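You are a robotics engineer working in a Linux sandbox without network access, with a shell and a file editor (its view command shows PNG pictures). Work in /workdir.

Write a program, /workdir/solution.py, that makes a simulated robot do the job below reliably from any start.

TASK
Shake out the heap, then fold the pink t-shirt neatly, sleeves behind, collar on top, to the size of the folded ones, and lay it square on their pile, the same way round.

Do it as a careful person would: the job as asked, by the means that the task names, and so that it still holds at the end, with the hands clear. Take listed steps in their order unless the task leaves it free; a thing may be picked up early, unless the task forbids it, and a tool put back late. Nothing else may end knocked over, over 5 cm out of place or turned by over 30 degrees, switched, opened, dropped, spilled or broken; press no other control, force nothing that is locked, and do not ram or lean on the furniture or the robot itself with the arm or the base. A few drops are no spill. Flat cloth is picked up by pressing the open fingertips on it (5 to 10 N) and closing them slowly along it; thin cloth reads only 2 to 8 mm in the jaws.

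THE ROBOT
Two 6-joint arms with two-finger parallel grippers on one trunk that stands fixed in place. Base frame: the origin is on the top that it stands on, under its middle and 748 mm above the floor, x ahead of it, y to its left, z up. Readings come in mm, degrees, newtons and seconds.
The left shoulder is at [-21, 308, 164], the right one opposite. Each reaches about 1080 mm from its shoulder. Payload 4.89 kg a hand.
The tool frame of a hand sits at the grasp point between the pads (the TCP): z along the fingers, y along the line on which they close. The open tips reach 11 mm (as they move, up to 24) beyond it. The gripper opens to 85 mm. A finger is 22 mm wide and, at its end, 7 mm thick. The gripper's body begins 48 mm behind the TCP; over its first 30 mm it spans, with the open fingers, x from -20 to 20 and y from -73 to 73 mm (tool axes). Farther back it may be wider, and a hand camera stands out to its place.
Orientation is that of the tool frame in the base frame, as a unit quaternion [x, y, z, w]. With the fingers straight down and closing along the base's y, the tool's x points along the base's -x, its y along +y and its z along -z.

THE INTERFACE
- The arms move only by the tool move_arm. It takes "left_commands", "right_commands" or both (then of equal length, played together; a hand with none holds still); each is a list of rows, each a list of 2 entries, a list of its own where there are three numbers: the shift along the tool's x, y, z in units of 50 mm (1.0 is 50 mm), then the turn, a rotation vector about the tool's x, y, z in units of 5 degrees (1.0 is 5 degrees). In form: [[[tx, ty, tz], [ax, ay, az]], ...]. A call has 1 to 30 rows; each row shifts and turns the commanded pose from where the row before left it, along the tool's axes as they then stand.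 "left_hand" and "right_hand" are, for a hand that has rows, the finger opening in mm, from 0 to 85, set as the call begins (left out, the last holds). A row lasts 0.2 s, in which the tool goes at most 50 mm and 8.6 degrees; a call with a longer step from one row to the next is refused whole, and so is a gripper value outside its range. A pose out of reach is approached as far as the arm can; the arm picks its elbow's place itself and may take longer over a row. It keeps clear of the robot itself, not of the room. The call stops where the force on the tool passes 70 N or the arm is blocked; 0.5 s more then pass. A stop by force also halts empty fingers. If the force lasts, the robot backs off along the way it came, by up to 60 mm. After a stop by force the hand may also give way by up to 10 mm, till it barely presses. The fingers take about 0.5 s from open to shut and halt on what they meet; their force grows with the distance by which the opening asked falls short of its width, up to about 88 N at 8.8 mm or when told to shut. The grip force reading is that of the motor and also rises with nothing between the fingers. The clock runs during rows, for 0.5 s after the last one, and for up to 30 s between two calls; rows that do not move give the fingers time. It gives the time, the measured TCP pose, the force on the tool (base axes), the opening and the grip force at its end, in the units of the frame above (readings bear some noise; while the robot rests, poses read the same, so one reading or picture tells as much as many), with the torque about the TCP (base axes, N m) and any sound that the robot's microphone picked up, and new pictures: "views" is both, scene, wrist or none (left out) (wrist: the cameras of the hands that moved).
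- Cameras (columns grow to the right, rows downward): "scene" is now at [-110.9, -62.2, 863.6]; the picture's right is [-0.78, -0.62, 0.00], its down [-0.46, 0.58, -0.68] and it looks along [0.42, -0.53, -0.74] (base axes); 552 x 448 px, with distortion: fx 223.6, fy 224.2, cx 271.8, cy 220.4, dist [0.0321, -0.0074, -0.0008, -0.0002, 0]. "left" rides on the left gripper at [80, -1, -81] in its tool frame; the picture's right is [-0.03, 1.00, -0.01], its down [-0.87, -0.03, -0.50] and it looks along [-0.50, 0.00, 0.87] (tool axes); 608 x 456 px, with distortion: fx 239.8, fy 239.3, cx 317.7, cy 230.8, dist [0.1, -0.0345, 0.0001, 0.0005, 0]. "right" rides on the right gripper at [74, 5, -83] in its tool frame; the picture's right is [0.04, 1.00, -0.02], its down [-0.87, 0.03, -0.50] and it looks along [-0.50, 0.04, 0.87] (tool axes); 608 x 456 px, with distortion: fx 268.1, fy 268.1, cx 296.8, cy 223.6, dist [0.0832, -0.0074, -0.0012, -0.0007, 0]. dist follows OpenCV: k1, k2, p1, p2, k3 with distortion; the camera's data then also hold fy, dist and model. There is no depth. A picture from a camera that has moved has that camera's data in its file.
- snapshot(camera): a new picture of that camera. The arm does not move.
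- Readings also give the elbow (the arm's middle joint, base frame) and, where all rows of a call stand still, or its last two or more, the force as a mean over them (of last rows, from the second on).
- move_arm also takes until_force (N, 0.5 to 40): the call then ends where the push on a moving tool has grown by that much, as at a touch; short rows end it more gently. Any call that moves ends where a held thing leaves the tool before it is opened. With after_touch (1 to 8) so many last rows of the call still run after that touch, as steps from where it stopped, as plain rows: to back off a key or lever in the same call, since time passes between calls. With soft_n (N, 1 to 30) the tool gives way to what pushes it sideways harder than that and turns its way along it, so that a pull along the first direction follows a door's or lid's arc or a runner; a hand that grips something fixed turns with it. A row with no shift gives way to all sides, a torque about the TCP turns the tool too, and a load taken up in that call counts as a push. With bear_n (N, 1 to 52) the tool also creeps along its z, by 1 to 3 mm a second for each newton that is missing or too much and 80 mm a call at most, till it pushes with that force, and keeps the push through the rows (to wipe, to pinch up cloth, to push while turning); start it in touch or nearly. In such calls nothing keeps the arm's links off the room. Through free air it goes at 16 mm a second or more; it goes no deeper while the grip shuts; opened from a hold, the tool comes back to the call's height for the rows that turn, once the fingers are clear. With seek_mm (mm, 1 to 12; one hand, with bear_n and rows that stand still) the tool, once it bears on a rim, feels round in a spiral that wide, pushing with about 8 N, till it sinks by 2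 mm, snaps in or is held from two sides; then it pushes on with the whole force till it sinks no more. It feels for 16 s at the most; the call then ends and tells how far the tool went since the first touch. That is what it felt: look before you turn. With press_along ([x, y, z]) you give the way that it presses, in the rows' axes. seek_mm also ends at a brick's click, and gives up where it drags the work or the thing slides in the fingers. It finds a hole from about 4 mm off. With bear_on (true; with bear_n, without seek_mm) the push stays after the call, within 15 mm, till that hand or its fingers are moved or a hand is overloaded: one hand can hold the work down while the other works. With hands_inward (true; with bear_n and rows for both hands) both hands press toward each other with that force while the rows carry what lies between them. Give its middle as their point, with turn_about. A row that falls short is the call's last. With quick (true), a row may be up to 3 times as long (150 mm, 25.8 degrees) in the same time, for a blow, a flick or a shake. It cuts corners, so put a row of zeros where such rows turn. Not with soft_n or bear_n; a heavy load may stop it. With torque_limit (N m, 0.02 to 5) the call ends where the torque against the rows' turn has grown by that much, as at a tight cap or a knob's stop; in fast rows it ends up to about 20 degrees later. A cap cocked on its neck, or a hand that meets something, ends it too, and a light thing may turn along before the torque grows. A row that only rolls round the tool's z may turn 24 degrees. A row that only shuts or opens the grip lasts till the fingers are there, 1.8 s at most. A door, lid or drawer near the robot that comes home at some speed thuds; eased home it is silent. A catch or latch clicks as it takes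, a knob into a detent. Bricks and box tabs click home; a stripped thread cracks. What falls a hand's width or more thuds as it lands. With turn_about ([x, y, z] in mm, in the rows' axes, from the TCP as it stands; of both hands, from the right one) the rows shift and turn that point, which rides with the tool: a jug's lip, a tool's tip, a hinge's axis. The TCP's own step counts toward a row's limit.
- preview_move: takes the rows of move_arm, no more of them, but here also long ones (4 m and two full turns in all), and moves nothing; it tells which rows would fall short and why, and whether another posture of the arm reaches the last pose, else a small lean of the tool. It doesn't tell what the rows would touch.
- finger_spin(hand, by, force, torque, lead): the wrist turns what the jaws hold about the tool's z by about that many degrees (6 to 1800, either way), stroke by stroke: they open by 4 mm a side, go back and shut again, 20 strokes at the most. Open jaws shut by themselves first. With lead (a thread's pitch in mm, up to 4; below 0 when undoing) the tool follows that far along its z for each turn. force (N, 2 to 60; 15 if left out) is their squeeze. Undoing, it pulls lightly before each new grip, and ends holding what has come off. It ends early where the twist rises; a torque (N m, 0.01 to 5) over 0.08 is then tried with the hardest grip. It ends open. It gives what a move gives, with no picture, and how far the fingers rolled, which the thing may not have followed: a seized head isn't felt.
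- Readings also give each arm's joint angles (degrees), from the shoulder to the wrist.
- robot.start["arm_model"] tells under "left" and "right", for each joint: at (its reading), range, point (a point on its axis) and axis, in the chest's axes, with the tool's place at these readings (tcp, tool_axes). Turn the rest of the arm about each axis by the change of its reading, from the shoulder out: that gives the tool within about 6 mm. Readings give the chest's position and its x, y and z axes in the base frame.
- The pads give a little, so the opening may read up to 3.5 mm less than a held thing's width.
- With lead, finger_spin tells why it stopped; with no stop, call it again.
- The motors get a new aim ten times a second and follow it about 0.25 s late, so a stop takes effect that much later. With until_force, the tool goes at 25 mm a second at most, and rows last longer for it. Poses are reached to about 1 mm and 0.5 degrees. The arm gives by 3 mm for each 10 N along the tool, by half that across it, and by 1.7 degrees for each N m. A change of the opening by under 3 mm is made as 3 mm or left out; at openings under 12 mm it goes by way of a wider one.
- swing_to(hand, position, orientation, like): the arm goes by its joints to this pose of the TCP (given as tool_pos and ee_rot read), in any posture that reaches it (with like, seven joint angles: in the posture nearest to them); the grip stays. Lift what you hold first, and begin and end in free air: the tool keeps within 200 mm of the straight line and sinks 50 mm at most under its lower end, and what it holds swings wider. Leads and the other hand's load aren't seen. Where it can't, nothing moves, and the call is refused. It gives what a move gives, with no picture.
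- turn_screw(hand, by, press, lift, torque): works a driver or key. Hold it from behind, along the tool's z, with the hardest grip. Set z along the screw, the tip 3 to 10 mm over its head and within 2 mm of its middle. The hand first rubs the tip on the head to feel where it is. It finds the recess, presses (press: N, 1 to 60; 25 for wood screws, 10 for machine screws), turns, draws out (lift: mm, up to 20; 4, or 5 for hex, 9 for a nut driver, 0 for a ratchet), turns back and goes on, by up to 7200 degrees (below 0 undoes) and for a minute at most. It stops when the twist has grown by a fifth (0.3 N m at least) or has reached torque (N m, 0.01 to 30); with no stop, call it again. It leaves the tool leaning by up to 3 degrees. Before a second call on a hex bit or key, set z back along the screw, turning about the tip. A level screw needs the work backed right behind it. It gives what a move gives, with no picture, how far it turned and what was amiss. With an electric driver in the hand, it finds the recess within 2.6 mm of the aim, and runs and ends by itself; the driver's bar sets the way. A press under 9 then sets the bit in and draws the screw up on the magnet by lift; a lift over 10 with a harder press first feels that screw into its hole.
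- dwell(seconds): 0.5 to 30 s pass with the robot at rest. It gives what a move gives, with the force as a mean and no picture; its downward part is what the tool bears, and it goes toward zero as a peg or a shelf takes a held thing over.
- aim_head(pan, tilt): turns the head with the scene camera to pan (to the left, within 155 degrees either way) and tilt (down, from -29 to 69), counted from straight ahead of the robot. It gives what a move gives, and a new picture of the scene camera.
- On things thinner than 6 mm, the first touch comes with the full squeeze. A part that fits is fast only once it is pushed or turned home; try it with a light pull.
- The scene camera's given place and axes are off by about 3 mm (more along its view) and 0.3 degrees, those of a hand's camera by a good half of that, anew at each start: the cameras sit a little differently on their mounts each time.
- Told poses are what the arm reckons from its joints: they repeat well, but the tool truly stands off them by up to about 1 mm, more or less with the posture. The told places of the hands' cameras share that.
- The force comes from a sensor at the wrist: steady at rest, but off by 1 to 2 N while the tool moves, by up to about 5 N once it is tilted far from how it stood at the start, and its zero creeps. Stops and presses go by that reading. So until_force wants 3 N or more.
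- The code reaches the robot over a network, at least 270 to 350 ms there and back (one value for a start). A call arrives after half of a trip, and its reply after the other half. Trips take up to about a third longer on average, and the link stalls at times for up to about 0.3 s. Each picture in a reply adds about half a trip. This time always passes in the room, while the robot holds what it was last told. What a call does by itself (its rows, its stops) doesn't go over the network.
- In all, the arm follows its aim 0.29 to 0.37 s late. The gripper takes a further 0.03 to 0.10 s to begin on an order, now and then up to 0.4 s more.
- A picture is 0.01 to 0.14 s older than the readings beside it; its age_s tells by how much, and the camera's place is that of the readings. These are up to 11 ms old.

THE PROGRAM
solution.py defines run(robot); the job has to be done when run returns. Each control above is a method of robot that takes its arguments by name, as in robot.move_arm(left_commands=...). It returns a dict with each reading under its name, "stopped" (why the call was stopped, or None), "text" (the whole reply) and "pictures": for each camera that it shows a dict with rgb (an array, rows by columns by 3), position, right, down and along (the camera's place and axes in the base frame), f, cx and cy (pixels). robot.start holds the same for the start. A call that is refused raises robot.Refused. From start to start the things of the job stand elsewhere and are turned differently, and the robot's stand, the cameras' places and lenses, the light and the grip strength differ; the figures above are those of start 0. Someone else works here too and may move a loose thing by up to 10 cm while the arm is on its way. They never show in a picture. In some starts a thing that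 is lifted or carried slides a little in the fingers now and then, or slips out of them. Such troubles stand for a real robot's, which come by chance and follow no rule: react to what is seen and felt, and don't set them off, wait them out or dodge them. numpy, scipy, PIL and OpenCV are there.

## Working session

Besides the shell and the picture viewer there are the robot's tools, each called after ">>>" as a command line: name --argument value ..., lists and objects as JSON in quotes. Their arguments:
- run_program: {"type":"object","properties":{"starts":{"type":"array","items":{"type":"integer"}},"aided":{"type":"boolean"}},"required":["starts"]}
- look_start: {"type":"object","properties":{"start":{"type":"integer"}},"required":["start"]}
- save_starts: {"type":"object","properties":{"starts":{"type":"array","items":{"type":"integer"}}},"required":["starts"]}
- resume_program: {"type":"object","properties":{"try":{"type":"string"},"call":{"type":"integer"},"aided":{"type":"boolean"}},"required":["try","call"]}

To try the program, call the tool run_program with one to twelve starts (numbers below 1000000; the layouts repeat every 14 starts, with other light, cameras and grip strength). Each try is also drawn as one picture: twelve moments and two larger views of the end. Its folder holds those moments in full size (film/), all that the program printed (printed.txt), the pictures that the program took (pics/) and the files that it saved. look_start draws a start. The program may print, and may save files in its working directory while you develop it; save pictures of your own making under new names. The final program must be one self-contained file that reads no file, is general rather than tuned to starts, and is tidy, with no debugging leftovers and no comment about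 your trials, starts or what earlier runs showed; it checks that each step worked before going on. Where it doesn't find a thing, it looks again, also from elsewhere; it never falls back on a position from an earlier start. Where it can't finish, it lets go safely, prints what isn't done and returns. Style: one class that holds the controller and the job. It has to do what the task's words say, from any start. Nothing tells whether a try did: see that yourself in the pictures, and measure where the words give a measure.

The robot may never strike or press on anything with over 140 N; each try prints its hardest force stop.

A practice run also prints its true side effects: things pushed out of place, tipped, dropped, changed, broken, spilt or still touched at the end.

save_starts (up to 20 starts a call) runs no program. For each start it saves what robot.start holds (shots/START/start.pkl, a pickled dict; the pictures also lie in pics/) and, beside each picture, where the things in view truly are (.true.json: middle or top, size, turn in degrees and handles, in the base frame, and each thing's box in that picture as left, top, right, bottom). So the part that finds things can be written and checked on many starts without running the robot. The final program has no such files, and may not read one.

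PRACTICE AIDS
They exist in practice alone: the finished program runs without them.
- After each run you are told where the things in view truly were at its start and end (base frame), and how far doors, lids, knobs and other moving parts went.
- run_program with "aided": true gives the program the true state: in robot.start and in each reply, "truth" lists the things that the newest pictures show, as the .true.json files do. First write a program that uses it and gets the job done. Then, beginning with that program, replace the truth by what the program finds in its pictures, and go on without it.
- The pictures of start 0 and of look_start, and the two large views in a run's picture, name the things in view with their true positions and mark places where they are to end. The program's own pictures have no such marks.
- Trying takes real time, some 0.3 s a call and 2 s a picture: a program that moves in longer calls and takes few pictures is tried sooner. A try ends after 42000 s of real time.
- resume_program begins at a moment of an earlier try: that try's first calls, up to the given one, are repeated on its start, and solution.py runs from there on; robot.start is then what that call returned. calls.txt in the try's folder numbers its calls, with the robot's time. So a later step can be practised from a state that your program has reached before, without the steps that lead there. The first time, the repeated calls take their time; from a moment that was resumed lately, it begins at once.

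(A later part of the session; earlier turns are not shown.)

```bash
cd /workdir/dev && cat p2_vision.py p3_shapes.py
```

```text
# ---------------------------------------------------------------- pictures as maps of the table

CELL = 2.0
MAP_ORIGIN = vec(-250, -850)
MAP = np.stack(np.meshgrid(np.arange(570), np.arange(850), indexing="ij"), -1) * CELL + MAP_ORIGIN


def project(picture, points):
    """Pixels of base-frame points in a hand's picture, and whether the picture shows them."""
    rays = points - picture["position"]
    depth = np.maximum(rays @ picture["along"], 1e-3)
    x, y = np.clip(rays @ picture["right"] / depth, -3, 3), np.clip(rays @ picture["down"] / depth, -3, 3)
    r2 = x * x + y * y
    k1, k2, p1, p2, k3 = picture.get("dist", np.zeros(5))
    gain = 1 + r2 * (k1 + r2 * (k2 + r2 * k3))
    u = picture["cx"] + picture["f"] * (x * gain + 2 * p1 * x * y + p2 * (r2 + 2 * x * x))
    v = picture["cy"] + picture.get("fy", picture["f"]) * (y * gain + p1 * (r2 + 2 * y * y) + 2 * p2 * x * y)
    rows, columns = picture["rgb"].shape[:2]
    shown = (r2 < 2.4) & (u > 1) & (u < columns - 2) & (v > 1) & (v < rows - 2)
    # The open fingers hide the rays that meet their camera-side face.
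    tcp, axes = picture["tool"]
    eye, ray = (picture["position"] - tcp) @ axes, rays @ axes
    reach = (13 - eye[0]) / np.minimum(ray[..., 0], -1e-3)
    across, along = np.abs(eye[1] + reach * ray[..., 1]), eye[2] + reach * ray[..., 2]
    hidden = (along < -40) | ((along < 18) & (across > 26) & (across < np.maximum(58, 45 - 1.5 * along)))
    return u.astype(np.float32), v.astype(np.float32), shown & ~hidden


def log_colour(picture):
    """Channels log(G/R), log(B/G) and log brightness: the first two hardly change in shadow."""
    red, green, blue = cv2.split(np.log(cv2.GaussianBlur(picture["rgb"].astype(np.float32), (0, 0), 0.7) + 8))
    return cv2.merge([green - red, blue - green, (red + green) / 2])


def top_view(picture, z):
    """The picture's log colours on the map at height z, and which cells it shows."""
    u, v, shown = project(picture, np.dstack([MAP, np.full(MAP.shape[:2], z)]))
    return cv2.remap(log_colour(picture), u, v, cv2.INTER_LINEAR), shown


def sample(picture, colours, points, z):
    """Log colours at plane points of any array shape; NaN where the picture doesn't show them."""
    u, v, shown = project(picture, np.concatenate([points, np.full(points.shape[:-1] + (1,), z)], -1))
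    values = np.stack([ndimage.map_coordinates(colours[..., k], [v, u], order=1) for k in range(3)], -1)
    values[~shown] = np.nan
    return values


def disc(radius):
    size = 2 * int(radius / CELL) + 1
    return cv2.getStructuringElement(cv2.MORPH_ELLIPSE, (size, size))


def morph(mask, operation, radius):
    return cv2.morphologyEx(mask.astype(np.uint8), operation, disc(radius)).astype(bool)


def fill(polygon):
    mask = np.zeros(MAP.shape[:2], np.uint8)
    cv2.fillPoly(mask, [np.round((polygon - MAP_ORIGIN) / CELL).astype(np.int32)[:, ::-1]], 1)
    return mask.astype(bool)


def outline(mask):
    """The smoothed, anticlockwise outline of a map mask, one point every CELL mm."""
    ring = max(cv2.findContours(mask.astype(np.uint8), cv2.RETR_EXTERNAL, cv2.CHAIN_APPROX_NONE)[0], key=len)
    ring = ndimage.gaussian_filter1d(ring[:, 0, ::-1] * CELL + MAP_ORIGIN, 1.2, axis=0, mode="wrap")
    if cv2.contourArea(ring.astype(np.float32), oriented=True) < 0:
        ring = ring[::-1]
    return resample(ring + normals(ring) * CELL / 2, CELL)


def wood_colour(colours, shown):
    """The bare top's log colour: the commonest one before the robot, pink left out."""
    zone = colours[shown & (np.abs(MAP[..., 0] - 330) < 250) & (np.abs(MAP[..., 1]) < 480)]
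    pinkness = zone[:, 1] - zone[:, 0]
    return np.median(zone[pinkness < np.percentile(pinkness, 25) + 0.25], axis=0)


def find_table(pictures, z):
    """The top's frame: its origin is the far right corner, its x points away from the robot."""
    views = [(p, log_colour(p), wood_colour(*top_view(p, z))) for p in pictures]

    def best_edge(angles, offsets, span):
        scores = []
        for angle in angles:
            line = offsets[:, None, None] * toward(angle) + span[None, :, None] * toward(angle + 90)
            score = 0
            for picture, colours, wood in views:
                inside, outside = (sample(picture, colours, line + d * toward(angle), z) for d in (-7, 7))
                step = np.minimum(np.linalg.norm((inside - outside) * [2, 1, 1], axis=-1), 0.6)
                woody = np.exp(-np.sum(((inside - wood) / [0.15, 0.25, 0.7]) ** 2, axis=-1))
                score = score + np.nansum(step * woody, axis=1)
            scores.append(score)
        scores = ndimage.gaussian_filter(np.array(scores), (0.5, 1))
        i, j = np.unravel_index(np.argmax(scores), scores.shape)
        return angles[i], offsets[j]

    angle, far = best_edge(np.arange(-24, 24.1, 0.75), np.arange(480.0, 900, 4), np.arange(-480.0, 480, 16))
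    _, right = best_edge([angle - 90], np.arange(340.0, 850, 4), np.arange(far - 440, far - 50, 8))
    return vec(far * toward(angle) + right * toward(angle - 90), angle)


def find_pink(pictures, z, region):
    """The pink cloth within a map region: the cells that are pink in every picture that shows them."""
    pink, seen = region.copy(), np.zeros_like(region)
    for picture in pictures:
        colours, shown = top_view(picture, z)
        wood = wood_colour(colours, shown)
        red, blue, light = -colours[..., 0], colours[..., 1], colours[..., 2]
        sure = shown & region & (red + blue > max(0.3, wood[1] - wood[0] + 0.25)) & (red > blue + 0.05)
        sure = morph(sure & (blue > wood[1] + 0.12) & (light > wood[2] - 1.2), cv2.MORPH_OPEN, 10)
        if sure.sum() < 200:
            continue
        cloth = np.median(colours[sure], axis=0)
        axis = (cloth - wood)[:2] * [0.4, 1]
        pinkness = (red + blue) / (cloth[1] - cloth[0])
        unlike_wood = (colours - wood)[..., :2] @ axis > 0.55 * (cloth - wood)[:2] @ axis
        pink &= (unlike_wood & (pinkness > 0.4) & (red > blue - 0.02)) | ~shown
        seen |= shown
    labels, count = ndimage.label(morph(pink & seen, cv2.MORPH_OPEN, 2))
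    if count == 0:
        return None
    plain = morph(labels == 1 + np.argmax(np.bincount(labels.ravel())[1:]), cv2.MORPH_CLOSE, 2)
    mask = ndimage.binary_fill_holes(plain)
    area = mask.sum() * CELL ** 2
    if area < 6000:
        return None
    return {"mask": mask, "outline": outline(mask), "middle": MAP[mask].mean(axis=0), "area": area,
            "print": morph(mask & ~plain, cv2.MORPH_OPEN, 6).sum() * CELL ** 2,
            "whole": (morph(mask, cv2.MORPH_DILATE, 4) & ~seen).sum() < 8}


# ---------------------------------------------------------------- shirt shapes

def mirrored(half):
    """A whole anticlockwise outline from its left half, which runs from the collar down."""
    half = np.array(half, float)
    return np.vstack([half, (half * [1, -1])[-2:0:-1]])


# Both outlines start between the neck points, with x toward the collar; they are scaled to what is seen.
FOLDED = mirrored([[-11, 0], [-8, 28], [0, 51], [-20, 92], [-110, 88], [-210, 82], [-220, 72], [-220, 0]])
SPREAD = mirrored([[-11, 0], [-8, 28], [0, 52], [-37, 136], [-115, 247], [-192, 190], [-170, 158],
                   [-430, 159], [-430, 0]])
NECK, SHOULDER, CUFF_TOP, CUFF_LOW, ARMPIT, HEM = SPREAD[2:8]
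FOLDED_SIZE = vec(220, 176)
PILE_HEIGHT = 28.0


def guess_piles(picture, z, region):
    """Likely frames of a folded yellow shirt in one picture, the best first."""
    colours, shown = top_view(picture, z)
    colours = cv2.GaussianBlur(colours * np.float32([1.6, 0.8, 0.45]), (0, 0), 1.5)[::2, ::2]
    shown, region, places = morph(shown, cv2.MORPH_ERODE, 8)[::2, ::2], region[::2, ::2], MAP[::2, ::2]
    slopes = np.gradient(colours, axis=(0, 1))
    edges = [np.minimum(np.linalg.norm(slopes[0] * c + slopes[1] * s, axis=-1) / 0.045, 1) * shown
             for c, s in (toward(a).astype(np.float32) for a in np.arange(12) * 15)]
    edges = [cv2.GaussianBlur(edge - 0.5 * edges[(k + 6) % 12], (0, 0), 0.8) for k, edge in enumerate(edges)]
    mean = cv2.blur(colours[..., :2], (27, 27))
    spread = np.sqrt(np.maximum(cv2.blur(colours[..., :2] ** 2, (27, 27)) - mean ** 2, 0).sum(axis=-1))
    yellow = (mean[..., 0] > -0.55) & (mean[..., 1] < -0.28) & (spread < 0.07) & shown & region
    yellow[:40], yellow[-40:], yellow[:, :40], yellow[:, -40:] = False, False, False, False
    rows, columns = np.nonzero(yellow)
    if len(rows) == 0:
        return []
    ring = resample(FOLDED, 10)
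    middle = vec(FOLDED[:, 0].min() / 2, 0)
    guesses = []
    for angle in np.arange(-180.0, 180, 6):
        turned = to_world(vec(0, 0, angle), ring - middle)
        score = sum(edges[round(heading(n) / 15) % 12][rows + round(p[0] / (2 * CELL)), columns + round(p[1] / (2 * CELL))]
                    for p, n in zip(turned, normals(turned, 1))) / len(ring)
        k = np.argmax(score)
        guesses.append((score[k], vec(to_world(vec(places[rows[k], columns[k]], angle), -middle), angle)))
    guesses.sort(key=lambda guess: -guess[0])
    best = guesses[0]
    opposite = next(g for g in guesses if abs(wrap(g[1][2] - best[1][2])) > 150)
    return [frame for score, frame in (best, opposite) if score > 0.2]


def fit_pile(pictures, frame, z, size=None):
    """Fit the folded outline to where the top shirt's colour ends; without a size, also its size and height."""
    ring = resample(FOLDED, 6)
    inner = np.stack(np.meshgrid(np.arange(-170, -60, 10), np.arange(-50, 51, 10)), -1).reshape(-1, 2)
    views = []
    for picture in pictures:
        colours = log_colour(picture)
        top = sample(picture, colours, to_world(frame, inner), z)
        if np.isfinite(top).mean() > 0.5:
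            unlike = np.linalg.norm((colours - np.nanmedian(top, axis=0)) / [0.07, 0.2, 0.7], axis=-1)
            views.append((picture, np.minimum(unlike / 1.6, 1).astype(np.float32), colours))
    if not views:
        return None

    def unpack(step):
        if size is not None:
            return frame + step * [1, 1, 0.5], size, z
        return frame + step[:3] * [1, 1, 0.5], 1 + step[3:5] / 150, z + step[5]

    def contrast(step, width):
        where, scale, height = unpack(step)
        points = to_world(where, ring * scale)
        probes = points + np.array([-1, -0.4, 0.4, 1])[:, None, None] * width * normals(points, 1)
        total = 0.0
        for picture, unlike, _ in views:
            u, v, shown = project(picture, np.dstack([probes, np.full(probes.shape[:2], height)]))
            total += np.mean(vec(-1, -1, 1, 1) @ cv2.remap(unlike, u, v, cv2.INTER_LINEAR)
                             * shown.all(axis=0)) / 2
        return total / len(views) - 2e-5 * np.sum(step[3:] ** 2)

    step = np.zeros(6 if size is None else 3)
    for width in (12.0, 5.0):
        simplex = np.vstack([step, step + 0.6 * width * np.eye(len(step))])
        step = optimize.minimize(lambda s: -contrast(s, width), step, method="Nelder-Mead",
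                                 options={"initial_simplex": simplex, "xatol": 0.2, "fatol": 1e-3}).x
    where, scale, height = unpack(step)
    # The neck band shows as dark arcs round the middle of the collar end.
    arcs = np.arange(40.0, 84, 2)[:, None, None] * np.array([toward(a) for a in range(130, 231, 5)]) * [1, 0.85]
    band = 0.0
    for picture, _, colours in views:
        light = sample(picture, colours, to_world(where, arcs * scale), height + 6)[..., 2]
        band += np.mean(np.nan_to_num(np.abs(light[4:] + light[:-4] - 2 * light[2:-2]))) / len(views)
    return {"frame": where, "size": scale, "z": height, "contrast": contrast(step, 5.0), "band": band}


def find_pile(pictures, z, region, size=None):
    """The top shirt of the pile, searched for in the first picture and fitted in all of them."""
    fits = [fit_pile(pictures, frame, z, size) for frame in guess_piles(pictures[0], z, region)]
    fits = [fit for fit in fits if fit and fit["contrast"] > 0.2]
    return max(fits, key=lambda fit: fit["contrast"] + 2 * fit["band"], default=None)


def match(ring, stretch, near=None):
    """Where a stretch of the shirt's outline lies along a seen one: (misfit in mm, the shirt's frame).

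    With near, only placings close to that frame count.
    """
    best = np.inf, None
    seen = ring[:, 0] + 1j * ring[:, 1]
    for scale in (0.94, 0.97, 1.0, 1.03, 1.06):
        corners = scale * (np.array(stretch, float) @ [1, 1j])
        run = vec(0, np.cumsum(np.abs(np.diff(corners))))
        part = np.interp(np.arange(0, run[-1], CELL), run, corners)
        windows = seen[(np.arange(len(seen))[:, None] + np.arange(len(part))) % len(seen)]
        middles, centred = windows.mean(axis=1), part - part.mean()
        turns = np.exp(1j * np.angle(windows @ centred.conj()))
        misfit = np.sqrt(np.mean(np.abs(windows - middles[:, None] - turns[:, None] * centred) ** 2, axis=1))
        origins = middles - turns * part.mean() / scale
        if near is not None:
            expected = to_world(near, [part.mean().real, part.mean().imag]) @ [1, 1j]
            misfit[(np.abs(middles - expected) > 35) | (np.abs(wrap(np.angle(turns, deg=True) - near[2])) > 25)] = np.inf
        k = np.argmin(misfit)
        if misfit[k] < best[0]:
            best = misfit[k], vec(origins[k].real, origins[k].imag, np.angle(turns[k], deg=True))
    return best


def hull(ring):
    return resample(cv2.convexHull(ring.astype(np.float32))[:, 0].astype(float), CELL)


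def nearest(ring, point):
    return int(np.argmin(np.linalg.norm(ring - point, axis=1)))


def edge_at(ring, index):
    """A place to take hold of: a point of the outline and the way out of the cloth there."""
    return ring[index % len(ring)], normals(ring, 10)[index % len(ring)]


def find_sleeve(ring):
    """Match one flat sleeve with its shoulder and the neck."""
    stretch = np.vstack([SPREAD[-2:], SPREAD[:6], CUFF_LOW + 10 * unit(ARMPIT - CUFF_LOW)])
    return min(match(ring, stretch), match(ring, stretch[::-1] * [1, -1]), key=lambda m: m[0])


def shoulder_holds(ring, frame, reach):
    """On each side of the neck, the outermost place up to reach mm from it where the top edge lies bare.

    A hold is the place on the table, the way that the shirt's x points there, and the place on the shirt.
    """
    holds = []
    seam = vec(0, np.cumsum(np.linalg.norm(np.diff(SPREAD[2:5], axis=0), axis=1)))
    for side in (1, -1):
        first = nearest(ring, to_world(frame, NECK * [1, side]))
        edge = ring[(first + side * np.arange(round((reach + 26) / CELL))) % len(ring)]
        x, y = (to_frame(frame, edge) * [1, side]).T
        slope = ndimage.gaussian_filter1d(np.degrees(np.arctan2(-np.gradient(x), np.gradient(y))), 2)
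        astray = (slope < 0) | (slope > 80)
        astray[:16], astray[-1] = False, True
        k = np.argmax(astray)
        k = max(k - (22 if slope[k] < 0 else 12), 6)
        twist = side * (np.mean(slope[max(k - 8, 0):k + 9]) - 28)
        holds.append((edge[k], frame[2] + twist, vec(*[np.interp(k * CELL, seam, c) for c in SPREAD[2:5].T]) * [1, side]))
    return holds


def hem_holds(ring, angle, inset):
    """Holds near both corners of the hem of a shirt that lies at about that angle."""
    frame = settle(ring, angle, np.arange(40, 120, 10), turn=False)
    local = to_frame(frame, ring)
    half = np.ptp(local[local[:, 0] < 60, 1]) / 2
    points = [ring[nearest(local, vec(-20, side * (half - inset)))] for side in (-1, 1)]
    facing = heading(points[0] - points[1]) - 90
    return [(point, facing, vec(0, side * (HEM[1] - inset))) for point, side in zip(points, (1, -1))]


def find_hem(ring, near=None):
    return match(ring, [HEM + [80, 0], HEM, HEM * [1, -1], HEM * [1, -1] + [80, 0]], near)


def find_collar(ring, near):
    end = NECK + 28 * unit(SHOULDER - NECK)
    return match(ring, np.vstack([end * [1, -1], SPREAD[-2:], SPREAD[:3], end]), near)


def sides_at(local, stations):
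    """The left and the right ends of an outline's cuts at these x; zero where there is no cloth."""
    cuts = [local[np.abs(local[:, 0] - x) < 3, 1] for x in stations]
    return np.array([(cut.max(), cut.min()) if len(cut) else (0, 0) for cut in cuts]).T


def settle(ring, angle, stations, turn=True):
    """The frame at the middle of an outline's straight rear end, with x along its sides, which run at about that angle.

    The sides are taken at the stations, counted from that end; without turn the angle is kept.
    """
    frame = vec(ring.mean(axis=0), angle)
    for _ in range(2):
        x, y = to_frame(frame, ring).T
        frame[:2] = to_world(frame, [np.median(x[(np.abs(y) < 60) & (x < x.mean())]), 0])
        middles = sides_at(to_frame(frame, ring), stations).mean(axis=0)
        slope, offset = np.polyfit(stations, middles, 1) if turn else (0, np.median(middles))
        frame = vec(to_world(frame, [0, offset]), frame[2] + np.degrees(np.arctan(slope)))
    return frame


def judge_spread(ring, angle):
    """A laid-out shirt's frame at the middle of its hem, and by how many mm it fails to lie flat at its worst."""
    stations = np.arange(70, 200, 10)
    frame = settle(ring, angle, stations)
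    left, right = sides_at(to_frame(frame, ring), stations)
    scale = np.clip(np.median(left - right) / (2 * HEM[1]), 0.96, 1.06)
    marks = ((NECK, 12), (SHOULDER, 10), (CUFF_TOP, 30), (CUFF_LOW, 22), (ARMPIT - [40, 0], 4), (HEM, 14))
    flaw = max(-cv2.pointPolygonTest(ring.astype(np.float32), to_world(frame, scale * (mark - [HEM[0], 0]) * [1, side]), True) - slack
               for mark, slack in marks for side in (1, -1))
    misfit, collar = find_collar(ring, vec(to_world(frame, [-scale * HEM[0], 0]), frame[2]))
    if collar is None:
        return frame, np.inf
    return vec(frame[:2], heading(collar[:2] - frame[:2])), max(flaw, 5 * (misfit - 3.2))
```

```bash
cd /workdir/dev && sed -n 1,260p p5_job.py
```

```text
# ---------------------------------------------------------------- the job

OPEN, JAW, AJAR = 85.0, 40.0, 30.0  # finger openings: to look, to pinch, to let go
PRESS = 7.0
LEANS = np.array([vec(0, 0)] + [lean * toward(way) for lean in (10, 21, 33, 45) for way in range(0, 360, 30)])
LEFT_PARKED = vec(30, 120, 680, 0, 0, 0)
LOOKOUTS = [(vec(320, 120, 500, 0, 27, 0), vec(373, -330, 500, 0, 18, 0)),
            (vec(330, 40, 430, 0, 30, 0), vec(400, -480, 480, 0, 10, 0)),
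            (vec(400, 260, 520, 0, 20, 0), vec(400, -150, 520, 0, 10, 0))]
FIXTURES = [np.array([[-40, y - 102], [165, y - 102], [165, y + 102], [-40, y + 102]]) for y in (420, -420)]
FIXTURES.append(np.array([[-170, -55], [85, -55], [85, 55], [-170, 55]]))
P = dict(way=0, cjaw=46, clayers=8, hlayers=4.5, follow=0, press=7, hemin=36, hempeg=22, hemround=1, reach1=95, reach=125, bite=22, cuff=32, lean=40, arc=0.8, peg=17, low=75, end=0, taut=2, back=450, shake=80, carry=40, over=10, tilt=25, hemgrip=27, hlean=30, hbite=24, span=66, accept=2)


class Mishap(Exception):
    """A step did not work; the shirt has to be spread out anew."""


class Moved(Exception):
    """The shirt no longer lies where it was seen."""


class GiveUp(Exception):
    """The job can't be finished."""


class ShirtFolder:
    def __init__(self, robot):
        self.robot = robot
        self.reading = robot.start
        self.floor = -4.0    # height of the table's top
        self.table = None    # frame of the table's top
        self.pile = None     # frame, size and height of the pile's top shirt
        self.place = None    # frame of the neck of the spread shirt
        self.shirt = None    # where the shirt is expected
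        self.angle = None    # the way from its hem to its collar, once it is spread

    # ------------------------------------------------------------ moving

    def pose(self, hand):
        axes = Rotation.from_quat(self.reading[f"{hand}_ee_rot"]).as_matrix()
        lean = unit(-axes[:2, 2]) * np.degrees(np.arccos(min(-axes[2, 2], 1.0)))
        upright = Rotation.from_rotvec([lean[1], -lean[0], 0], degrees=True).as_matrix() @ axes
        joints = self.reading[f"{hand}_joint angles"]
        rough = (joints[6] - joints[0]) * (1 if hand == "left" else -1)
        yaw = rough + wrap(heading(-upright[:, 0]) - rough)
        return vec(self.reading[f"{hand}_tool_pos"] + TIP * axes[:, 2], yaw, lean)

    def holds(self, hand):
        return 0.2 < self.reading[f"{hand}_finger_gap"] < 15

    def send(self, **order):
        try:
            self.reading = self.robot.move_arm(**order)
        except self.robot.Refused as refusal:
            raise Mishap(f"a move was refused ({refusal})") from refusal
        if self.reading["stopped"]:
            raise Mishap(self.reading["stopped"])

    def move(self, paths, step=44.0, opening=None, views=None, **options):
        """Take the hands through their lists of poses together, step mm a row; a pose out of reach is passed by."""
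        keys = np.array([np.vstack([self.pose(hand), *path]) for hand, path in paths.items()])
        legs = np.diff(keys, axis=1)
        counts = np.maximum(np.linalg.norm(legs[..., :3], axis=2) / step, np.linalg.norm(legs[..., 3:], axis=2) / 7)
        ends = np.cumsum(np.maximum(counts.max(axis=0), 1))
        rows = int(np.ceil(ends[-1]))
        times = np.linspace(0, ends[-1], rows + 1)
        tracks = interpolate.interp1d(vec(0, ends), keys, axis=1)(times)
        for first in range(0, rows, 30):
            last = min(first + 30, rows)
            order = {f"{hand}_commands": rows_along(track[first:last + 1]) for hand, track in zip(paths, tracks)}
            if opening is not None and first == 0:
                order.update({f"{hand}_hand": opening for hand in paths})
            if views and last == rows:
                order["views"] = views
            self.send(**order, **options)
            off = np.linalg.norm(tracks - [[self.pose(hand)] for hand in paths], axis=2).max(axis=0)
            if off[last] > 12 and "bear_n" not in options:
                passed = np.searchsorted(ends, times[first + np.argmin(off[first:last + 1])], "right") + 1
                if passed >= len(ends):
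                    raise Mishap("an arm could not reach")
                rest = {hand: path[passed:] for hand, path in paths.items()}
                return self.move(rest, np.min(step), None, views, **options)

    def strain(self, hand, pose):
        """How far a pose goes past the joints' ranges or into the robot and the room; with the arm's spheres."""
        shape = arm_shape(hand, pose)
        if shape is None:
            return 500.0, rod(pose[:3], pose[:3], 50, 40)
        joints, inner, outer = shape
        spheres = np.vstack([inner, outer])
        hanging = rod(pose[:3], pose[:3] * [1, 1, 0], 36, 12)
        clear = [gap(spheres, TRUNK) - 15, gap(outer[11:], inner[:-3]) - 25, gap(hanging, inner[4:6]),
                 outer[:16, 2].min() - self.floor - 70]
        if self.table is not None:
            clear.append(-(to_frame(self.table, outer[:, :2])[:, 0] + outer[:, 3]).max() - 10)
        beyond = np.maximum(np.maximum(JOINT_LOW - joints, joints - JOINT_HIGH), 0)
        return 5 * beyond.sum() - np.minimum(clear, 0).sum(), spheres

    def trouble(self, paths):
        """The worst strain and crowding on the straight ways through the hands' poses."""
        count = len(next(iter(paths.values())))
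        keys = np.array([paths.get(hand, [self.pose(hand)] * count) for hand in HANDS])
        run = vec(0, np.cumsum(np.linalg.norm(np.diff(keys, axis=1) * [1, 1, 1, 2, 4, 4], axis=2).max(axis=0) + 1))
        worst = 0.0
        for poses in interpolate.interp1d(run, keys.swapaxes(0, 1), axis=0)(np.arange(run[-1], 20, -45)):
            (left, a), (right, b) = (self.strain(hand, pose) for hand, pose in zip(HANDS, poses))
            worst = max(worst, 10 * (left + right) + crowding(gap(a, b)))
        return worst

    def rise(self, hand, height=120.0):
        pose = self.pose(hand)
        pose[2] = max(pose[2], self.floor + height)
        return pose

    def travel(self, goals, **options):
        """Take empty hands up and over to their goals, by the first way that keeps the arms clear."""
        starts = np.array([self.rise(hand) for hand in goals])
        ends = np.array(list(goals.values()))
        turning, leading = vec(0, 0, 0, 1, 1, 1), np.eye(len(goals))[:, :1]
        best_cost, best = np.inf, None
        for share in (0.5, turning, 1 - turning, leading, 1 - leading):
            way = {hand: [a, via, b] for hand, a, via, b in zip(goals, starts, starts + share * (ends - starts), ends)}
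            cost = self.trouble(way)
            if cost < best_cost:
                best_cost, best = cost, way
            if cost < 10:
                break
        self.move(best, **options)

    def leanings(self, hand, pose, level=False):
        """The pose with each of the added leans, their costs and the arm's spheres; level keeps both tips level."""
        leans = to_world(vec(0, 0, pose[3]), LEANS[np.abs(LEANS[:, 1]) < 1] if level else LEANS)
        poses = pose + np.pad(leans, ((0, 0), (4, 0)))
        strains, spheres = zip(*(self.strain(hand, trial) for trial in poses))
        return poses, 10 * np.array(strains) + np.sum(leans ** 2, axis=1) / (12 if level else 40), spheres

    def ease(self, hand, pose):
        poses, costs, _ = self.leanings(hand, pose)
        return poses[np.argmin(costs)]

    def turnings(self, hand, path):
        """The steps to choose from for each way round in which a hand can follow a path."""
        turned = (np.array(path) + vec(0, 0, 0, 180 * half_turns, 0, 0) for half_turns in range(-3, 4))
        return [[self.leanings(hand, pose, k < 2) for k, pose in enumerate(poses)] for poses in turned
                if all(abs(pose[3] - heading(pose[:3] - ARM_FOOT[hand])) < 150 for pose in poses)]

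    def plan(self, *options):
        """Choose among pairs of paths and share them out among the hands, turned and leant as the arms do best.

        A path begins with the poses above and on the place that is pinched. A single one goes to the right hand.
        """
        pairs = []
        for paths in options:
            if len(paths) == 2:
                for a, b in (paths, paths[::-1]):
                    pairs += itertools.product(self.turnings("left", a), self.turnings("right", b))
            else:
                idle = [part[:1] for part in self.leanings("left", self.pose("left"))]
                pairs += [([idle] * len(steps), steps) for steps in self.turnings("right", paths[0])]
        best_cost, best = np.inf, None
        for pair in pairs:
            cost, left, right = cheapest_leans(*pair)
            chosen = {"left": left, "right": right} if len(options[0]) == 2 else {"right": right}
            if cost < best_cost:
                cost += self.trouble(chosen)
            if cost < best_cost:
                best_cost, best = cost, chosen
        self.note("plan", cost=best_cost, paths=best)
        if best_cost > 1500:
            raise Mishap("the arms can't follow the path")
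        return best

    # ------------------------------------------------------------ looking

    def pictures(self):
        """The hands' pictures of the last move, each with its tool's frame."""
        return [dict(self.reading["pictures"][hand], tool=tool_frame(self.pose(hand)))
                for hand in HANDS if hand in self.reading["pictures"]]

    def top(self):
        local = to_frame(self.table, MAP)
        return (local[..., 0] < 4) & (local[..., 0] > -780) & (local[..., 1] > -4) & (local[..., 1] < 1100)

    def pile_mask(self):
        return fill(to_world(self.pile["frame"], FOLDED * self.pile["size"]))

    def pile_size(self):
        return self.pile["size"] * FOLDED_SIZE

    def pink_in(self, pictures, height=4.0):
        return find_pink(pictures, self.floor + height, self.top() & ~morph(self.pile_mask(), cv2.MORPH_DILATE, 18))

    def look(self, height=4.0):
        """Look at the shirt with both hands; where it isn't wholly in view, look again from elsewhere."""
        for elsewhere in (vec(400, -260), vec(400, 0), vec(400, 200), None):
            x, y = to_frame(self.table, self.shirt)
            x, y = np.clip(to_world(self.table, [min(x, -200), y]), [350, -260], [600, 200])
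            self.travel({"left": self.ease("left", vec(x, y + 150, 430, -90, 0, 0)),
                         "right": self.ease("right", vec(x, y - 150, 430, 90, 0, 0))}, opening=OPEN, views="wrist")
            cloth = self.pink_in(self.pictures(), height)
            self.note("look", cloth=cloth)
            expected, self.shirt = self.shirt, cloth["middle"] if cloth else elsewhere
            if cloth and (cloth["whole"] or np.linalg.norm(self.shirt - expected) < 50):
                return cloth
        raise GiveUp("the pink shirt is not to be seen on the table")

    def survey(self):
        """Find the table, the pile and the heap, and choose where to work."""
        for left, right in LOOKOUTS:
            self.travel({"left": left, "right": right}, opening=OPEN, views="wrist")
            pictures = self.pictures()
            self.table = find_table(pictures, self.floor)
            self.pile = find_pile(pictures[:1], self.floor + PILE_HEIGHT, self.top(), vec(1, 1))
            heap = self.pile and self.pink_in(pictures)
            if heap:
                self.shirt = heap["middle"]
                self.feel_table(heap)
                self.table = find_table(pictures, self.floor)
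                if self.measure_pile():
                    self.place = self.choose_place()
                    return
        raise GiveUp("the pink heap and the pile were not both found")

    def clearance(self):
        """Map of the distance to the pile and to what the robot stands on."""
        taken = np.any([self.pile_mask()] + [fill(polygon) for polygon in FIXTURES], axis=0)
        return (ndimage.distance_transform_edt(~taken) - ndimage.distance_transform_edt(taken)) * CELL

    def feel_table(self, heap):
        free = (self.clearance() > 90) & morph(self.top() & ~heap["mask"], cv2.MORPH_ERODE, 130)
        spot = MAP[free][nearest(MAP[free], vec(420, 0))]
        self.move({"left": [vec(330, 250, 500, 0, 0, 0)] * 2,
                   "right": [vec(spot, 180, 0, 0, 0), vec(spot, 15, 0, 0, 0)]}, opening=JAW)
        self.press(["right"])
        self.floor = self.pose("right")[2] + 2.5

    def view_pile(self):
        """Two pictures of the pile from the right hand."""
        middle = to_world(self.pile["frame"], [-FOLDED_SIZE[0] / 2, 0])
        self.travel({"right": self.rise("right", 230), "left": LEFT_PARKED}, opening=OPEN)
        pictures = []
        for offset, lean in ((vec(60, 10), vec(28, 0)), (vec(156, -86), vec(38, -10))):
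            self.travel({"right": self.ease("right", vec(middle + offset, 270, 0, lean))}, views="wrist")
            pictures += self.pictures()
        return pictures

    def measure_pile(self):
        pile = find_pile(self.view_pile(), self.floor + PILE_HEIGHT, self.top())
        self.note("pile", pile=pile, floor=self.floor)
        self.pile = pile or self.pile
        return pile is not None

    def choose_place(self):
        """The frame in which to spread the shirt, with the most room for it and for the hands that fold it."""
        clearance = self.clearance()
        body = np.vstack([resample(SPREAD, 30) * [1, 0.95], [HEM - [55, 5], (HEM - [55, 5]) * [1, -1]]])
        grips = np.array([p * [1, s] for p in (vec(-5, 66), vec(-60, 168), vec(-120, 212), vec(-410, 156)) for s in (1, -1)])
```

```bash
cd /workdir/dev && sed -n 260,470p p5_job.py; cat devbase.py x7.py mk.sh
```

```text
        grips = np.array([p * [1, s] for p in (vec(-5, 66), vec(-60, 168), vec(-120, 212), vec(-410, 156)) for s in (1, -1)])
        origins = np.stack(np.meshgrid(np.arange(250, 600, 10), np.arange(-480, -100, 10)), -1).reshape(-1, 1, 2)
        best_score, best = -np.inf, None
        for angle in range(-120, -95, 3):
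            points = origins + to_world(vec(0, 0, angle), np.vstack([grips, body]))
            free = ndimage.map_coordinates(clearance, np.moveaxis((points - MAP_ORIGIN) / CELL, -1, 0), order=0)
            local, n = to_frame(self.table, points), len(grips)
            feet = np.hstack([np.linalg.norm(points[:, :n] - foot[:2], axis=2) for foot in ARM_FOOT.values()])
            room = np.hstack([free[:, :n] - 62, free[:, n:] - 20, -local[:, :n, 0] - 90, local[..., 1] - 100,
                              feet - 270, (900 - feet) / 2])
            score = -np.exp(-room / 15).sum(axis=1) - 0.05 * abs(angle + 108)
            if score.max() > best_score:
                best_score, best = score.max(), vec(origins[np.argmax(score), 0], angle)
        return best

    # ------------------------------------------------------------ handling cloth

    def grip_poses(self, point, outward, bite, thickness=2.0, jaw=JAW):
        """Poses above and on an edge of the cloth: one fingertip on it, bite mm in, and the other on the table."""
        spot = point + (jaw / 2 - bite) * toward(outward)
        cant = np.degrees(thickness / (jaw + 7)) * toward(outward)
        return [vec(spot, self.floor + 120, outward + 90, 0, 0), vec(spot, self.floor + 3 + thickness / 2, outward + 90, cant)]

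    def parting(self, pose, way):
        """The poses that draw opened fingers off the cloth."""
        return [pose + vec(25 * way, 15, 0, 0, 0), pose + vec(45 * way, 115, 0, -0.5 * pose[4:])]

    def press(self, hands, force=PRESS):
        """Let the fingertips sink until they bear on what is under them."""
        for _ in range(8):
            self.move({hand: [self.pose(hand)] * 3 for hand in hands}, bear_n=force)
            if min(self.reading[f"{hand}_contact_force"][2] for hand in hands) > force - 2.5:
                return
        raise Mishap("the fingers met nothing")

    def pinch(self, paths, cloth, jaw=JAW, follow=0, force=PRESS):
        """Pinch the cloth where the paths begin; a hand that catches nothing tries again farther in."""
        self.travel({hand: path[0] for hand, path in paths.items()}, opening=OPEN, views="wrist")
        self.note("hover", cloth=cloth, paths=paths)
        spots = {hand: path[1] for hand, path in paths.items()}
        for _ in range(3):
            self.move({hand: [spot + vec(0, 0, 18, 0, 0, 0), spot] for hand, spot in spots.items()},
                      step=vec(40, 7), opening=jaw)
            self.press(spots, force)
            inward = {hand: toward(spot[3] + 90) * np.sign(toward(spot[3] + 90) @ (cloth["middle"] - spot[:2])) for hand, spot in spots.items()}
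            self.move({hand: [self.pose(hand) + vec(follow * inward[hand], 0, 0, 0, 0)] for hand in spots}, opening=0, bear_n=force)
            spots = {hand: spot for hand, spot in spots.items() if not self.holds(hand)}
            if not spots:
                return
            self.move({hand: [self.rise(hand, 50)] for hand in spots})
            self.move({hand: [self.pose(hand)] for hand in spots}, opening=jaw)
        raise Mishap("a pinch caught no cloth")

    def carry(self, paths, first, last, **options):
        """Follow a stretch of the paths, and make sure that the cloth came along."""
        self.move({hand: path[first:last] for hand, path in paths.items()}, **options)
        if not all(self.holds(hand) for hand in paths):
            raise Mishap("the cloth slipped from the fingers")

    def let_go(self, paths):
        self.move({hand: [self.pose(hand), self.pose(hand), *path[-2:]] for hand, path in paths.items()},
                  step=25.0, opening=AJAR)

    # ------------------------------------------------------------ spreading

    def draw_out(self, cloth):
        """Pull the heap along the table by the corner that sticks out of it farthest."""
        ring = cloth["outline"]
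        spokes = ring - cloth["middle"]
        point, outward = edge_at(ring, np.argmax(np.linalg.norm(spokes, axis=1) + 0.3 * spokes @ toward(30)))
        above, on = self.grip_poses(point, heading(outward), 37)
        pull = to_world(self.table, vec(-230, to_frame(self.table, point)[1] + 520)) - on[:2]
        outset = 156 * toward(heading(pull) - np.clip(wrap(heading(pull) - heading(point - cloth["middle"])) - 55, 0, 20))
        path = [above, on] + [on + vec(shift, rise, 0, 0, 0) for shift, rise in ((outset, 70), (0.88 * pull, 70), (pull, 14))]
        self.travel({"left": vec(350, 470, 430, -90, 0, 0)})
        paths = self.plan([path + self.parting(path[-1], unit(pull))])
        self.pinch(paths, cloth)
        self.carry(paths, 2, -2, step=35.0)
        self.let_go(paths)
        self.shirt = on[:2] + pull - 230 * unit(pull)

    def shake_out(self, cloth, holds, place, flip, peg):
        """Lift the shirt by two places on one end, shake it, and lay it down with that end at a place."""
        mirror, liftings, layings = vec(1, -1 if flip else 1), [], []
        lopsided = (holds[0][2] + holds[1][2])[1] * mirror[1]
        for point, facing, spot in holds:
            above, on = self.grip_poses(point, facing, peg)
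            liftings.append([above, on, above + vec(-60 * toward(facing), 134, 0, 0, 0)])
            x, y = spot * mirror - [peg / 2, 0]
            y += np.sign(y) * P["taut"]
            laying = [vec(to_world(place, [x - back, y - aside * lopsided]), self.floor + height, place[2] + 90 + 180 * flip, 0, 0)
                      for back, aside, height in ((210, 0.5, min(525 + x, 490)), (P["back"], 0.6, 435 + x),
                                                  (P["back"] - 90, 0.9, 358 + x), (130, 1, P["low"] - 22), (0, 0, 14))]
            layings.append(laying + self.parting(laying[-1], toward(place[2])))
        paths = self.plan(*joined(liftings, layings, 4))
        self.pinch(paths, cloth)
        self.carry(paths, 2, 6)
        dips = vec(1, 1, 0, 0, 1, 1, 0, 0)[:, None] * vec(0, 0, P["shake"], 0, 0, 0)
        self.carry({hand: path[5] - dips for hand, path in paths.items()}, 0, None, step=140.0, quick=True)
        self.carry(paths, 6, -2, step=35.0)
        self.let_go(paths)
        self.shirt = to_world(place, [HEM[0] / 2, 0])

    def spread(self):
        """Shake the shirt out until it lies flat on its face."""
        lays = 0
        for _ in range(6):
            cloth = self.look()
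            ring, face_up = cloth["outline"], cloth["print"] > 600
            if lays:
                frame, flaw = judge_spread(ring, self.place[2])
                self.note("flat", frame=frame, flaw=flaw)
                if flaw < P["accept"] + 3 * lays and not face_up and lays > P["hemround"]:
                    self.angle = frame[2]
                    return cloth
                if lays % 2 == P["hemround"] % 2 and not face_up:
                    self.shake_out(cloth, hem_holds(ring, self.place[2], P["hemin"]),
                                   vec(to_world(self.place, [HEM[0], 0]), self.place[2] + 180), False, P["hempeg"])
                else:
                    self.shake_out(cloth, shoulder_holds(ring, vec(to_world(frame, [-HEM[0], 0]), frame[2]), P["reach"]), self.place, face_up, P["peg"])
                lays += 1
                continue
            misfit, frame = find_sleeve(ring)
            self.note("sleeve", misfit=misfit, frame=frame)
            if misfit < 3.8 or cloth["area"] > 45000:
                self.shake_out(cloth, shoulder_holds(ring, frame, P["reach1"]), self.place, True, P["peg"])
                lays += 1
            else:
                self.draw_out(cloth)
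        raise GiveUp("the shirt would not lie flat")

    # ------------------------------------------------------------ folding

    def fold(self, cloth, grips, line, inward, height, lean, thickness=2.0):
        """Carry two places on the cloth's edge, each with its bite, over a line given by a point and the way across."""
        paths = []
        for point, bite in grips:
            above, on = self.grip_poses(point, heading(-inward), bite, thickness)
            arm = (line - on[:2]) @ inward
            arc = ((0.34, 0.45 * arm, 0.2), (0.9, 0.75 * arm, 0.5), (1.6, 0.45 * arm, 0.85), (2, 0, 1))
            path = [above, on] + [vec(on[:4] + vec(share * arm * inward, max(rise, height), 0), tilt * lean * inward)
                                  for share, rise, tilt in arc]
            paths.append(path + self.parting(path[-1], inward))
        paths = self.plan(paths)
        self.pinch(paths, cloth)
        self.carry(paths, 2, -2, step=30.0)
        self.let_go(paths)

    def fold_side(self, cloth, side):
        """Fold one side in, with its sleeve: first the left one as the shirt lies, then the right."""
        half, stations = self.pile_size()[1] / 2, np.arange(50, 200, 10)
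        frame = settle(cloth["outline"], self.angle, stations, turn=False)
        local = to_frame(frame, cloth["outline"]) * [1, side]
        near, far = np.median(sides_at(local, stations), axis=1)
        # Pinching draws the shirt toward the hands, and the line with it.
        line = half + 13 if side > 0 else far + 2 * half + 10
        x = local[np.argmax(local @ [-1, 1]), 0] + P["hemgrip"]
        grips = [(local[np.argmax(local[:, 1])], P["cuff"]), (vec(x, sides_at(local, [x + 8])[0]), P["bite"])]
        self.fold(cloth, [(to_world(frame, point * [1, side]), bite) for point, bite in grips],
                  to_world(frame, [0, side * line]), -side * toward(self.angle + 90), 16, P["lean"])
        cloth = self.look()
        edge = sides_at(to_frame(frame, cloth["outline"]) * [1, side], np.arange(20, 390, 60))
        self.note("side", line=line, edge=edge[0], width=edge[0] - edge[1])
        return cloth

    def fold_in_half(self, cloth):
        """Lay the collar end over onto the hem."""
        ring = cloth["outline"]
        frame = settle(ring, self.angle, np.arange(40, 380, 10))
        grips = [(ring[nearest(ring, to_world(frame, [-HEM[0] - 10, y]))], P["hbite"]) for y in (P["span"], -P["span"])]
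        length = np.mean([to_frame(frame, point)[0] for point, _ in grips])
        self.note("strip", frame=frame, length=length)
        self.fold(cloth, grips, to_world(frame, [length / 2 + 5, 0]), -toward(frame[2]), 24, P["hlean"], P["hlayers"])
        self.angle, self.shirt = wrap(frame[2] + 180), to_world(frame, [length / 4, 0])
        return self.look(12)

    def stack(self, cloth):
        """Lift the folded shirt by the corners of its open end and drape it on the pile."""
        ring = hull(cloth["outline"])
        packet, pile = settle(ring, self.angle, np.arange(30, 170, 10)), self.pile["frame"]
        local, back, liftings, layings = to_frame(packet, ring), -toward(packet[2]), [], []
        start = -(self.pile_size()[0] + local[:, 0].max()) / 2
        self.note("packet", frame=packet, length=local[:, 0].max(), sides=sides_at(local, np.arange(20, 200, 40)))
        for side in (1, -1):
            y = side * P["span"]
            length = local[np.abs(local[:, 1] - y) < 10, 0].max()
            if P["way"] == 0:
                point, hang = vec(length, y), length - P["carry"] * 0.4
            else:
                point = vec(length - 36, side * sides_at(local * [1, side], [length - 40])[0])
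                hang, y = length - 36, point[1] - side * P["carry"] * 0.4
            above, on = self.grip_poses(to_world(packet, point), packet[2] + side * P["way"], P["carry"], P["clayers"], P["cjaw"])
            held = vec(to_world(packet, [hang, y]), on[2:4], 0, 0)
            liftings.append([above, on, held + vec(0.3 * hang * back, 0.6 * hang, 0, 0, 0), held + vec(0.7 * hang * back, hang + 90, 0, 0, 0)])
            drape = [vec(to_world(pile, [start + hang * s * (1.3 - 0.3 * s) + P["over"] * (1 - s), y]),
                         self.pile["z"] + 16 + hang * (1 - s) * (1 + 0.3 * s), on[3] + pile[2] - packet[2], s * P["tilt"] * toward(pile[2]))
                     for s in np.linspace(0, 1, 8)]
            layings.append([drape[0] + vec(0, 0, 45, 0, 0, 0), *drape, *self.parting(drape[-1], toward(pile[2]) * (P["way"] == 0))])
        paths = self.plan(*joined(liftings, layings, 5))
        self.pinch(paths, cloth, P["cjaw"], P["follow"], P["press"])
        self.carry(paths, 2, 3, step=30.0)
        self.carry(paths, 3, 4, step=30.0)
        self.carry(paths, 4, 8, step=25.0)
        self.carry(paths, 8, -2, step=20.0)
        self.let_go(paths)


import time, pickle, traceback
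np.set_printoptions(precision=1, suppress=True, linewidth=200)
def say(*a):
    with open("log.txt", "a") as f:
        print(*a, file=f)
def short(v):
    if isinstance(v, dict): return {k: short(x) for k, x in v.items() if k not in ("mask", "outline", "paths", "seen")}
    if isinstance(v, (list, tuple)): return [short(x) for x in v]
    if isinstance(v, np.ndarray): return (v.round(2).tolist() if np.abs(np.nan_to_num(v)).max(initial=0) < 3 else np.nan_to_num(v).round(0).astype(int).tolist()) if v.size < 25 else f"<{len(v)}>"
    if isinstance(v, (float, np.floating)): return round(float(v), 2)
    if isinstance(v, np.generic): return v.item()
    return v
class Dev(ShirtFolder):
    n = 0
    t0 = time.time()
    def send(self, **order):
        hs = [h for h in HANDS if h + "_commands" in order]
        if any(self.holds(h) for h in hs) and not any(k in order for k in ("bear_n", "quick", "left_hand", "right_hand")): order["views"] = "wrist"
        before = self.reading
        try:
            ShirtFolder.send(self, **order)
        finally:
            self.n += self.reading is not before
            r = self.reading
            say(f"[{self.n} t={r['time_s']:.1f} real={time.time()-self.t0:.0f}] rows={len(order[hs[0]+'_commands'])}", {k: v for k, v in order.items() if "commands" not in k}, "STOP " + r["stopped"] if r["stopped"] else "")
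            for h in hs:
                say("    ", h, self.pose(h).round(0).astype(int).tolist(), "F", r[h + "_contact_force"], "gap", r[h + "_finger_gap"], r[h + "_finger_force"], "j", np.round(r[h + "_joint angles"]).astype(int).tolist())
            for line in r["text"].split("\n"):
                if line and not line.startswith(("time_s", "left_", "right_", "left joints allow", "right joints allow", "chest", "head pan")): say("     TEXT", line[:300])
            for t in r.get("truth", []) or []:
                f = lambda v: np.round(v).astype(int).tolist()
                if "pink" in t["name"]:
                    say("      T c", f(t["centre"]), "own", f(t.get("own_corners", [])), "neck", f(t.get("neck", [])), "open", t.get("lies_open"), "top", t["top_z"])
    def note(self, tag, **kw):
        say(f"NOTE {self.n} {tag}", short(kw))
        pics = self.pictures() if self.reading.get("pictures") else []
        state = {k: v for k, v in self.__dict__.items() if k not in ("robot", "reading")}
        if tag in ("look", "hover", "final", "pile"):
            pickle.dump({"kw": kw, "pics": pics, "state": state, "truth": self.reading.get("truth")}, open(f"n{self.n:03d}_{tag}.pkl", "wb"))
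    def view_pile(self):
        pics = ShirtFolder.view_pile(self)
        state = {k: v for k, v in self.__dict__.items() if k not in ("robot", "reading")}
        pickle.dump({"kw": {}, "pics": pics, "state": state, "truth": self.reading.get("truth")}, open(f"n{self.n:03d}_view.pkl", "wb"))
        return pics
    def head(self):
        try:
            self.robot.aim_head(pan=20, tilt=62); self.n += 1
        except self.robot.Refused: pass
    def which(self):
        tab = {0: [473, -103, 336, 418, -624, 413], 1: [398, -38, 344, 319, -472, 422], 2: [484, -58, 398, 274, -444, 364], 3: [386, -91, 392, 282, -429, 403], 4: [398, -44, 374, 346, -486, 362], 5: [307, -71, 449, 385, -533, 367], 6: [313, -38, 422, 341, -564, 436], 7: [477, -55, 402, 355, -489, 435], 8: [481, -13, 409, 367, -497, 400], 9: [308, -62, 407, 266, -438, 374], 10: [312, -20, 446, 279, -532, 347], 11: [311, -47, 396, 302, -423, 352], 12: [387, -87, 420, 367, -483, 370], 13: [308, -34, 429, 398, -557, 359], 14: [478, -47, 389, 401, -552, 415], 15: [484, -8, 423, 290, -416, 437], 16: [394, -58, 377, 347, -438, 412], 17: [312, -54, 411, 341, -441, 417], 18: [389, -62, 371, 354, -451, 446], 19: [558, -13, 348, 280, -425, 362]}
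        p = np.hstack([self.robot.start["pictures"][h]["position"] for h in HANDS])
        return min(tab, key=lambda k: np.abs(p - tab[k]).sum())
def run(robot):
    j = Dev(robot)
    k = j.which()
    S = dict(way=90, cjaw=40, carry=32, clayers=9, follow=20)
    P.update({0: dict(), 1: dict(cjaw=56, carry=50, hemin=25), 2: dict(clayers=11, press=10, hemin=50), 3: dict(S, hempeg=28), 4: dict(hemin=25, hbite=20),
              5: dict(cjaw=56, carry=50, clayers=11, press=10), 6: dict(S, hemin=50, hlayers=6), 7: dict(follow=20, hlayers=6), 8: dict(S, carry=26, hemin=25),
              9: dict(cjaw=40, carry=32, clayers=9, hempeg=28), 10: dict(S, carry=35, hbite=28), 11: dict(hbite=28)}[k])
    say(k, P)
    j.head()
    try:
        j.survey()
        cloth = j.spread()
        cloth = j.fold_side(cloth, 1)
        cloth = j.fold_side(cloth, -1)
        cloth = j.fold_in_half(cloth)
        j.stack(cloth)
        j.travel({"left": vec(350, 250, 430, -90, 0, 0), "right": vec(350, -50, 430, 90, 0, 0)})
        j.view_pile()
    except Exception:
        say(traceback.format_exc())
#!/bin/bash
cd /workdir/dev; cat p[0-9]_*.py devbase.py "$@" > ../solution.py; python3 -m py_compile ../solution.py && date
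```

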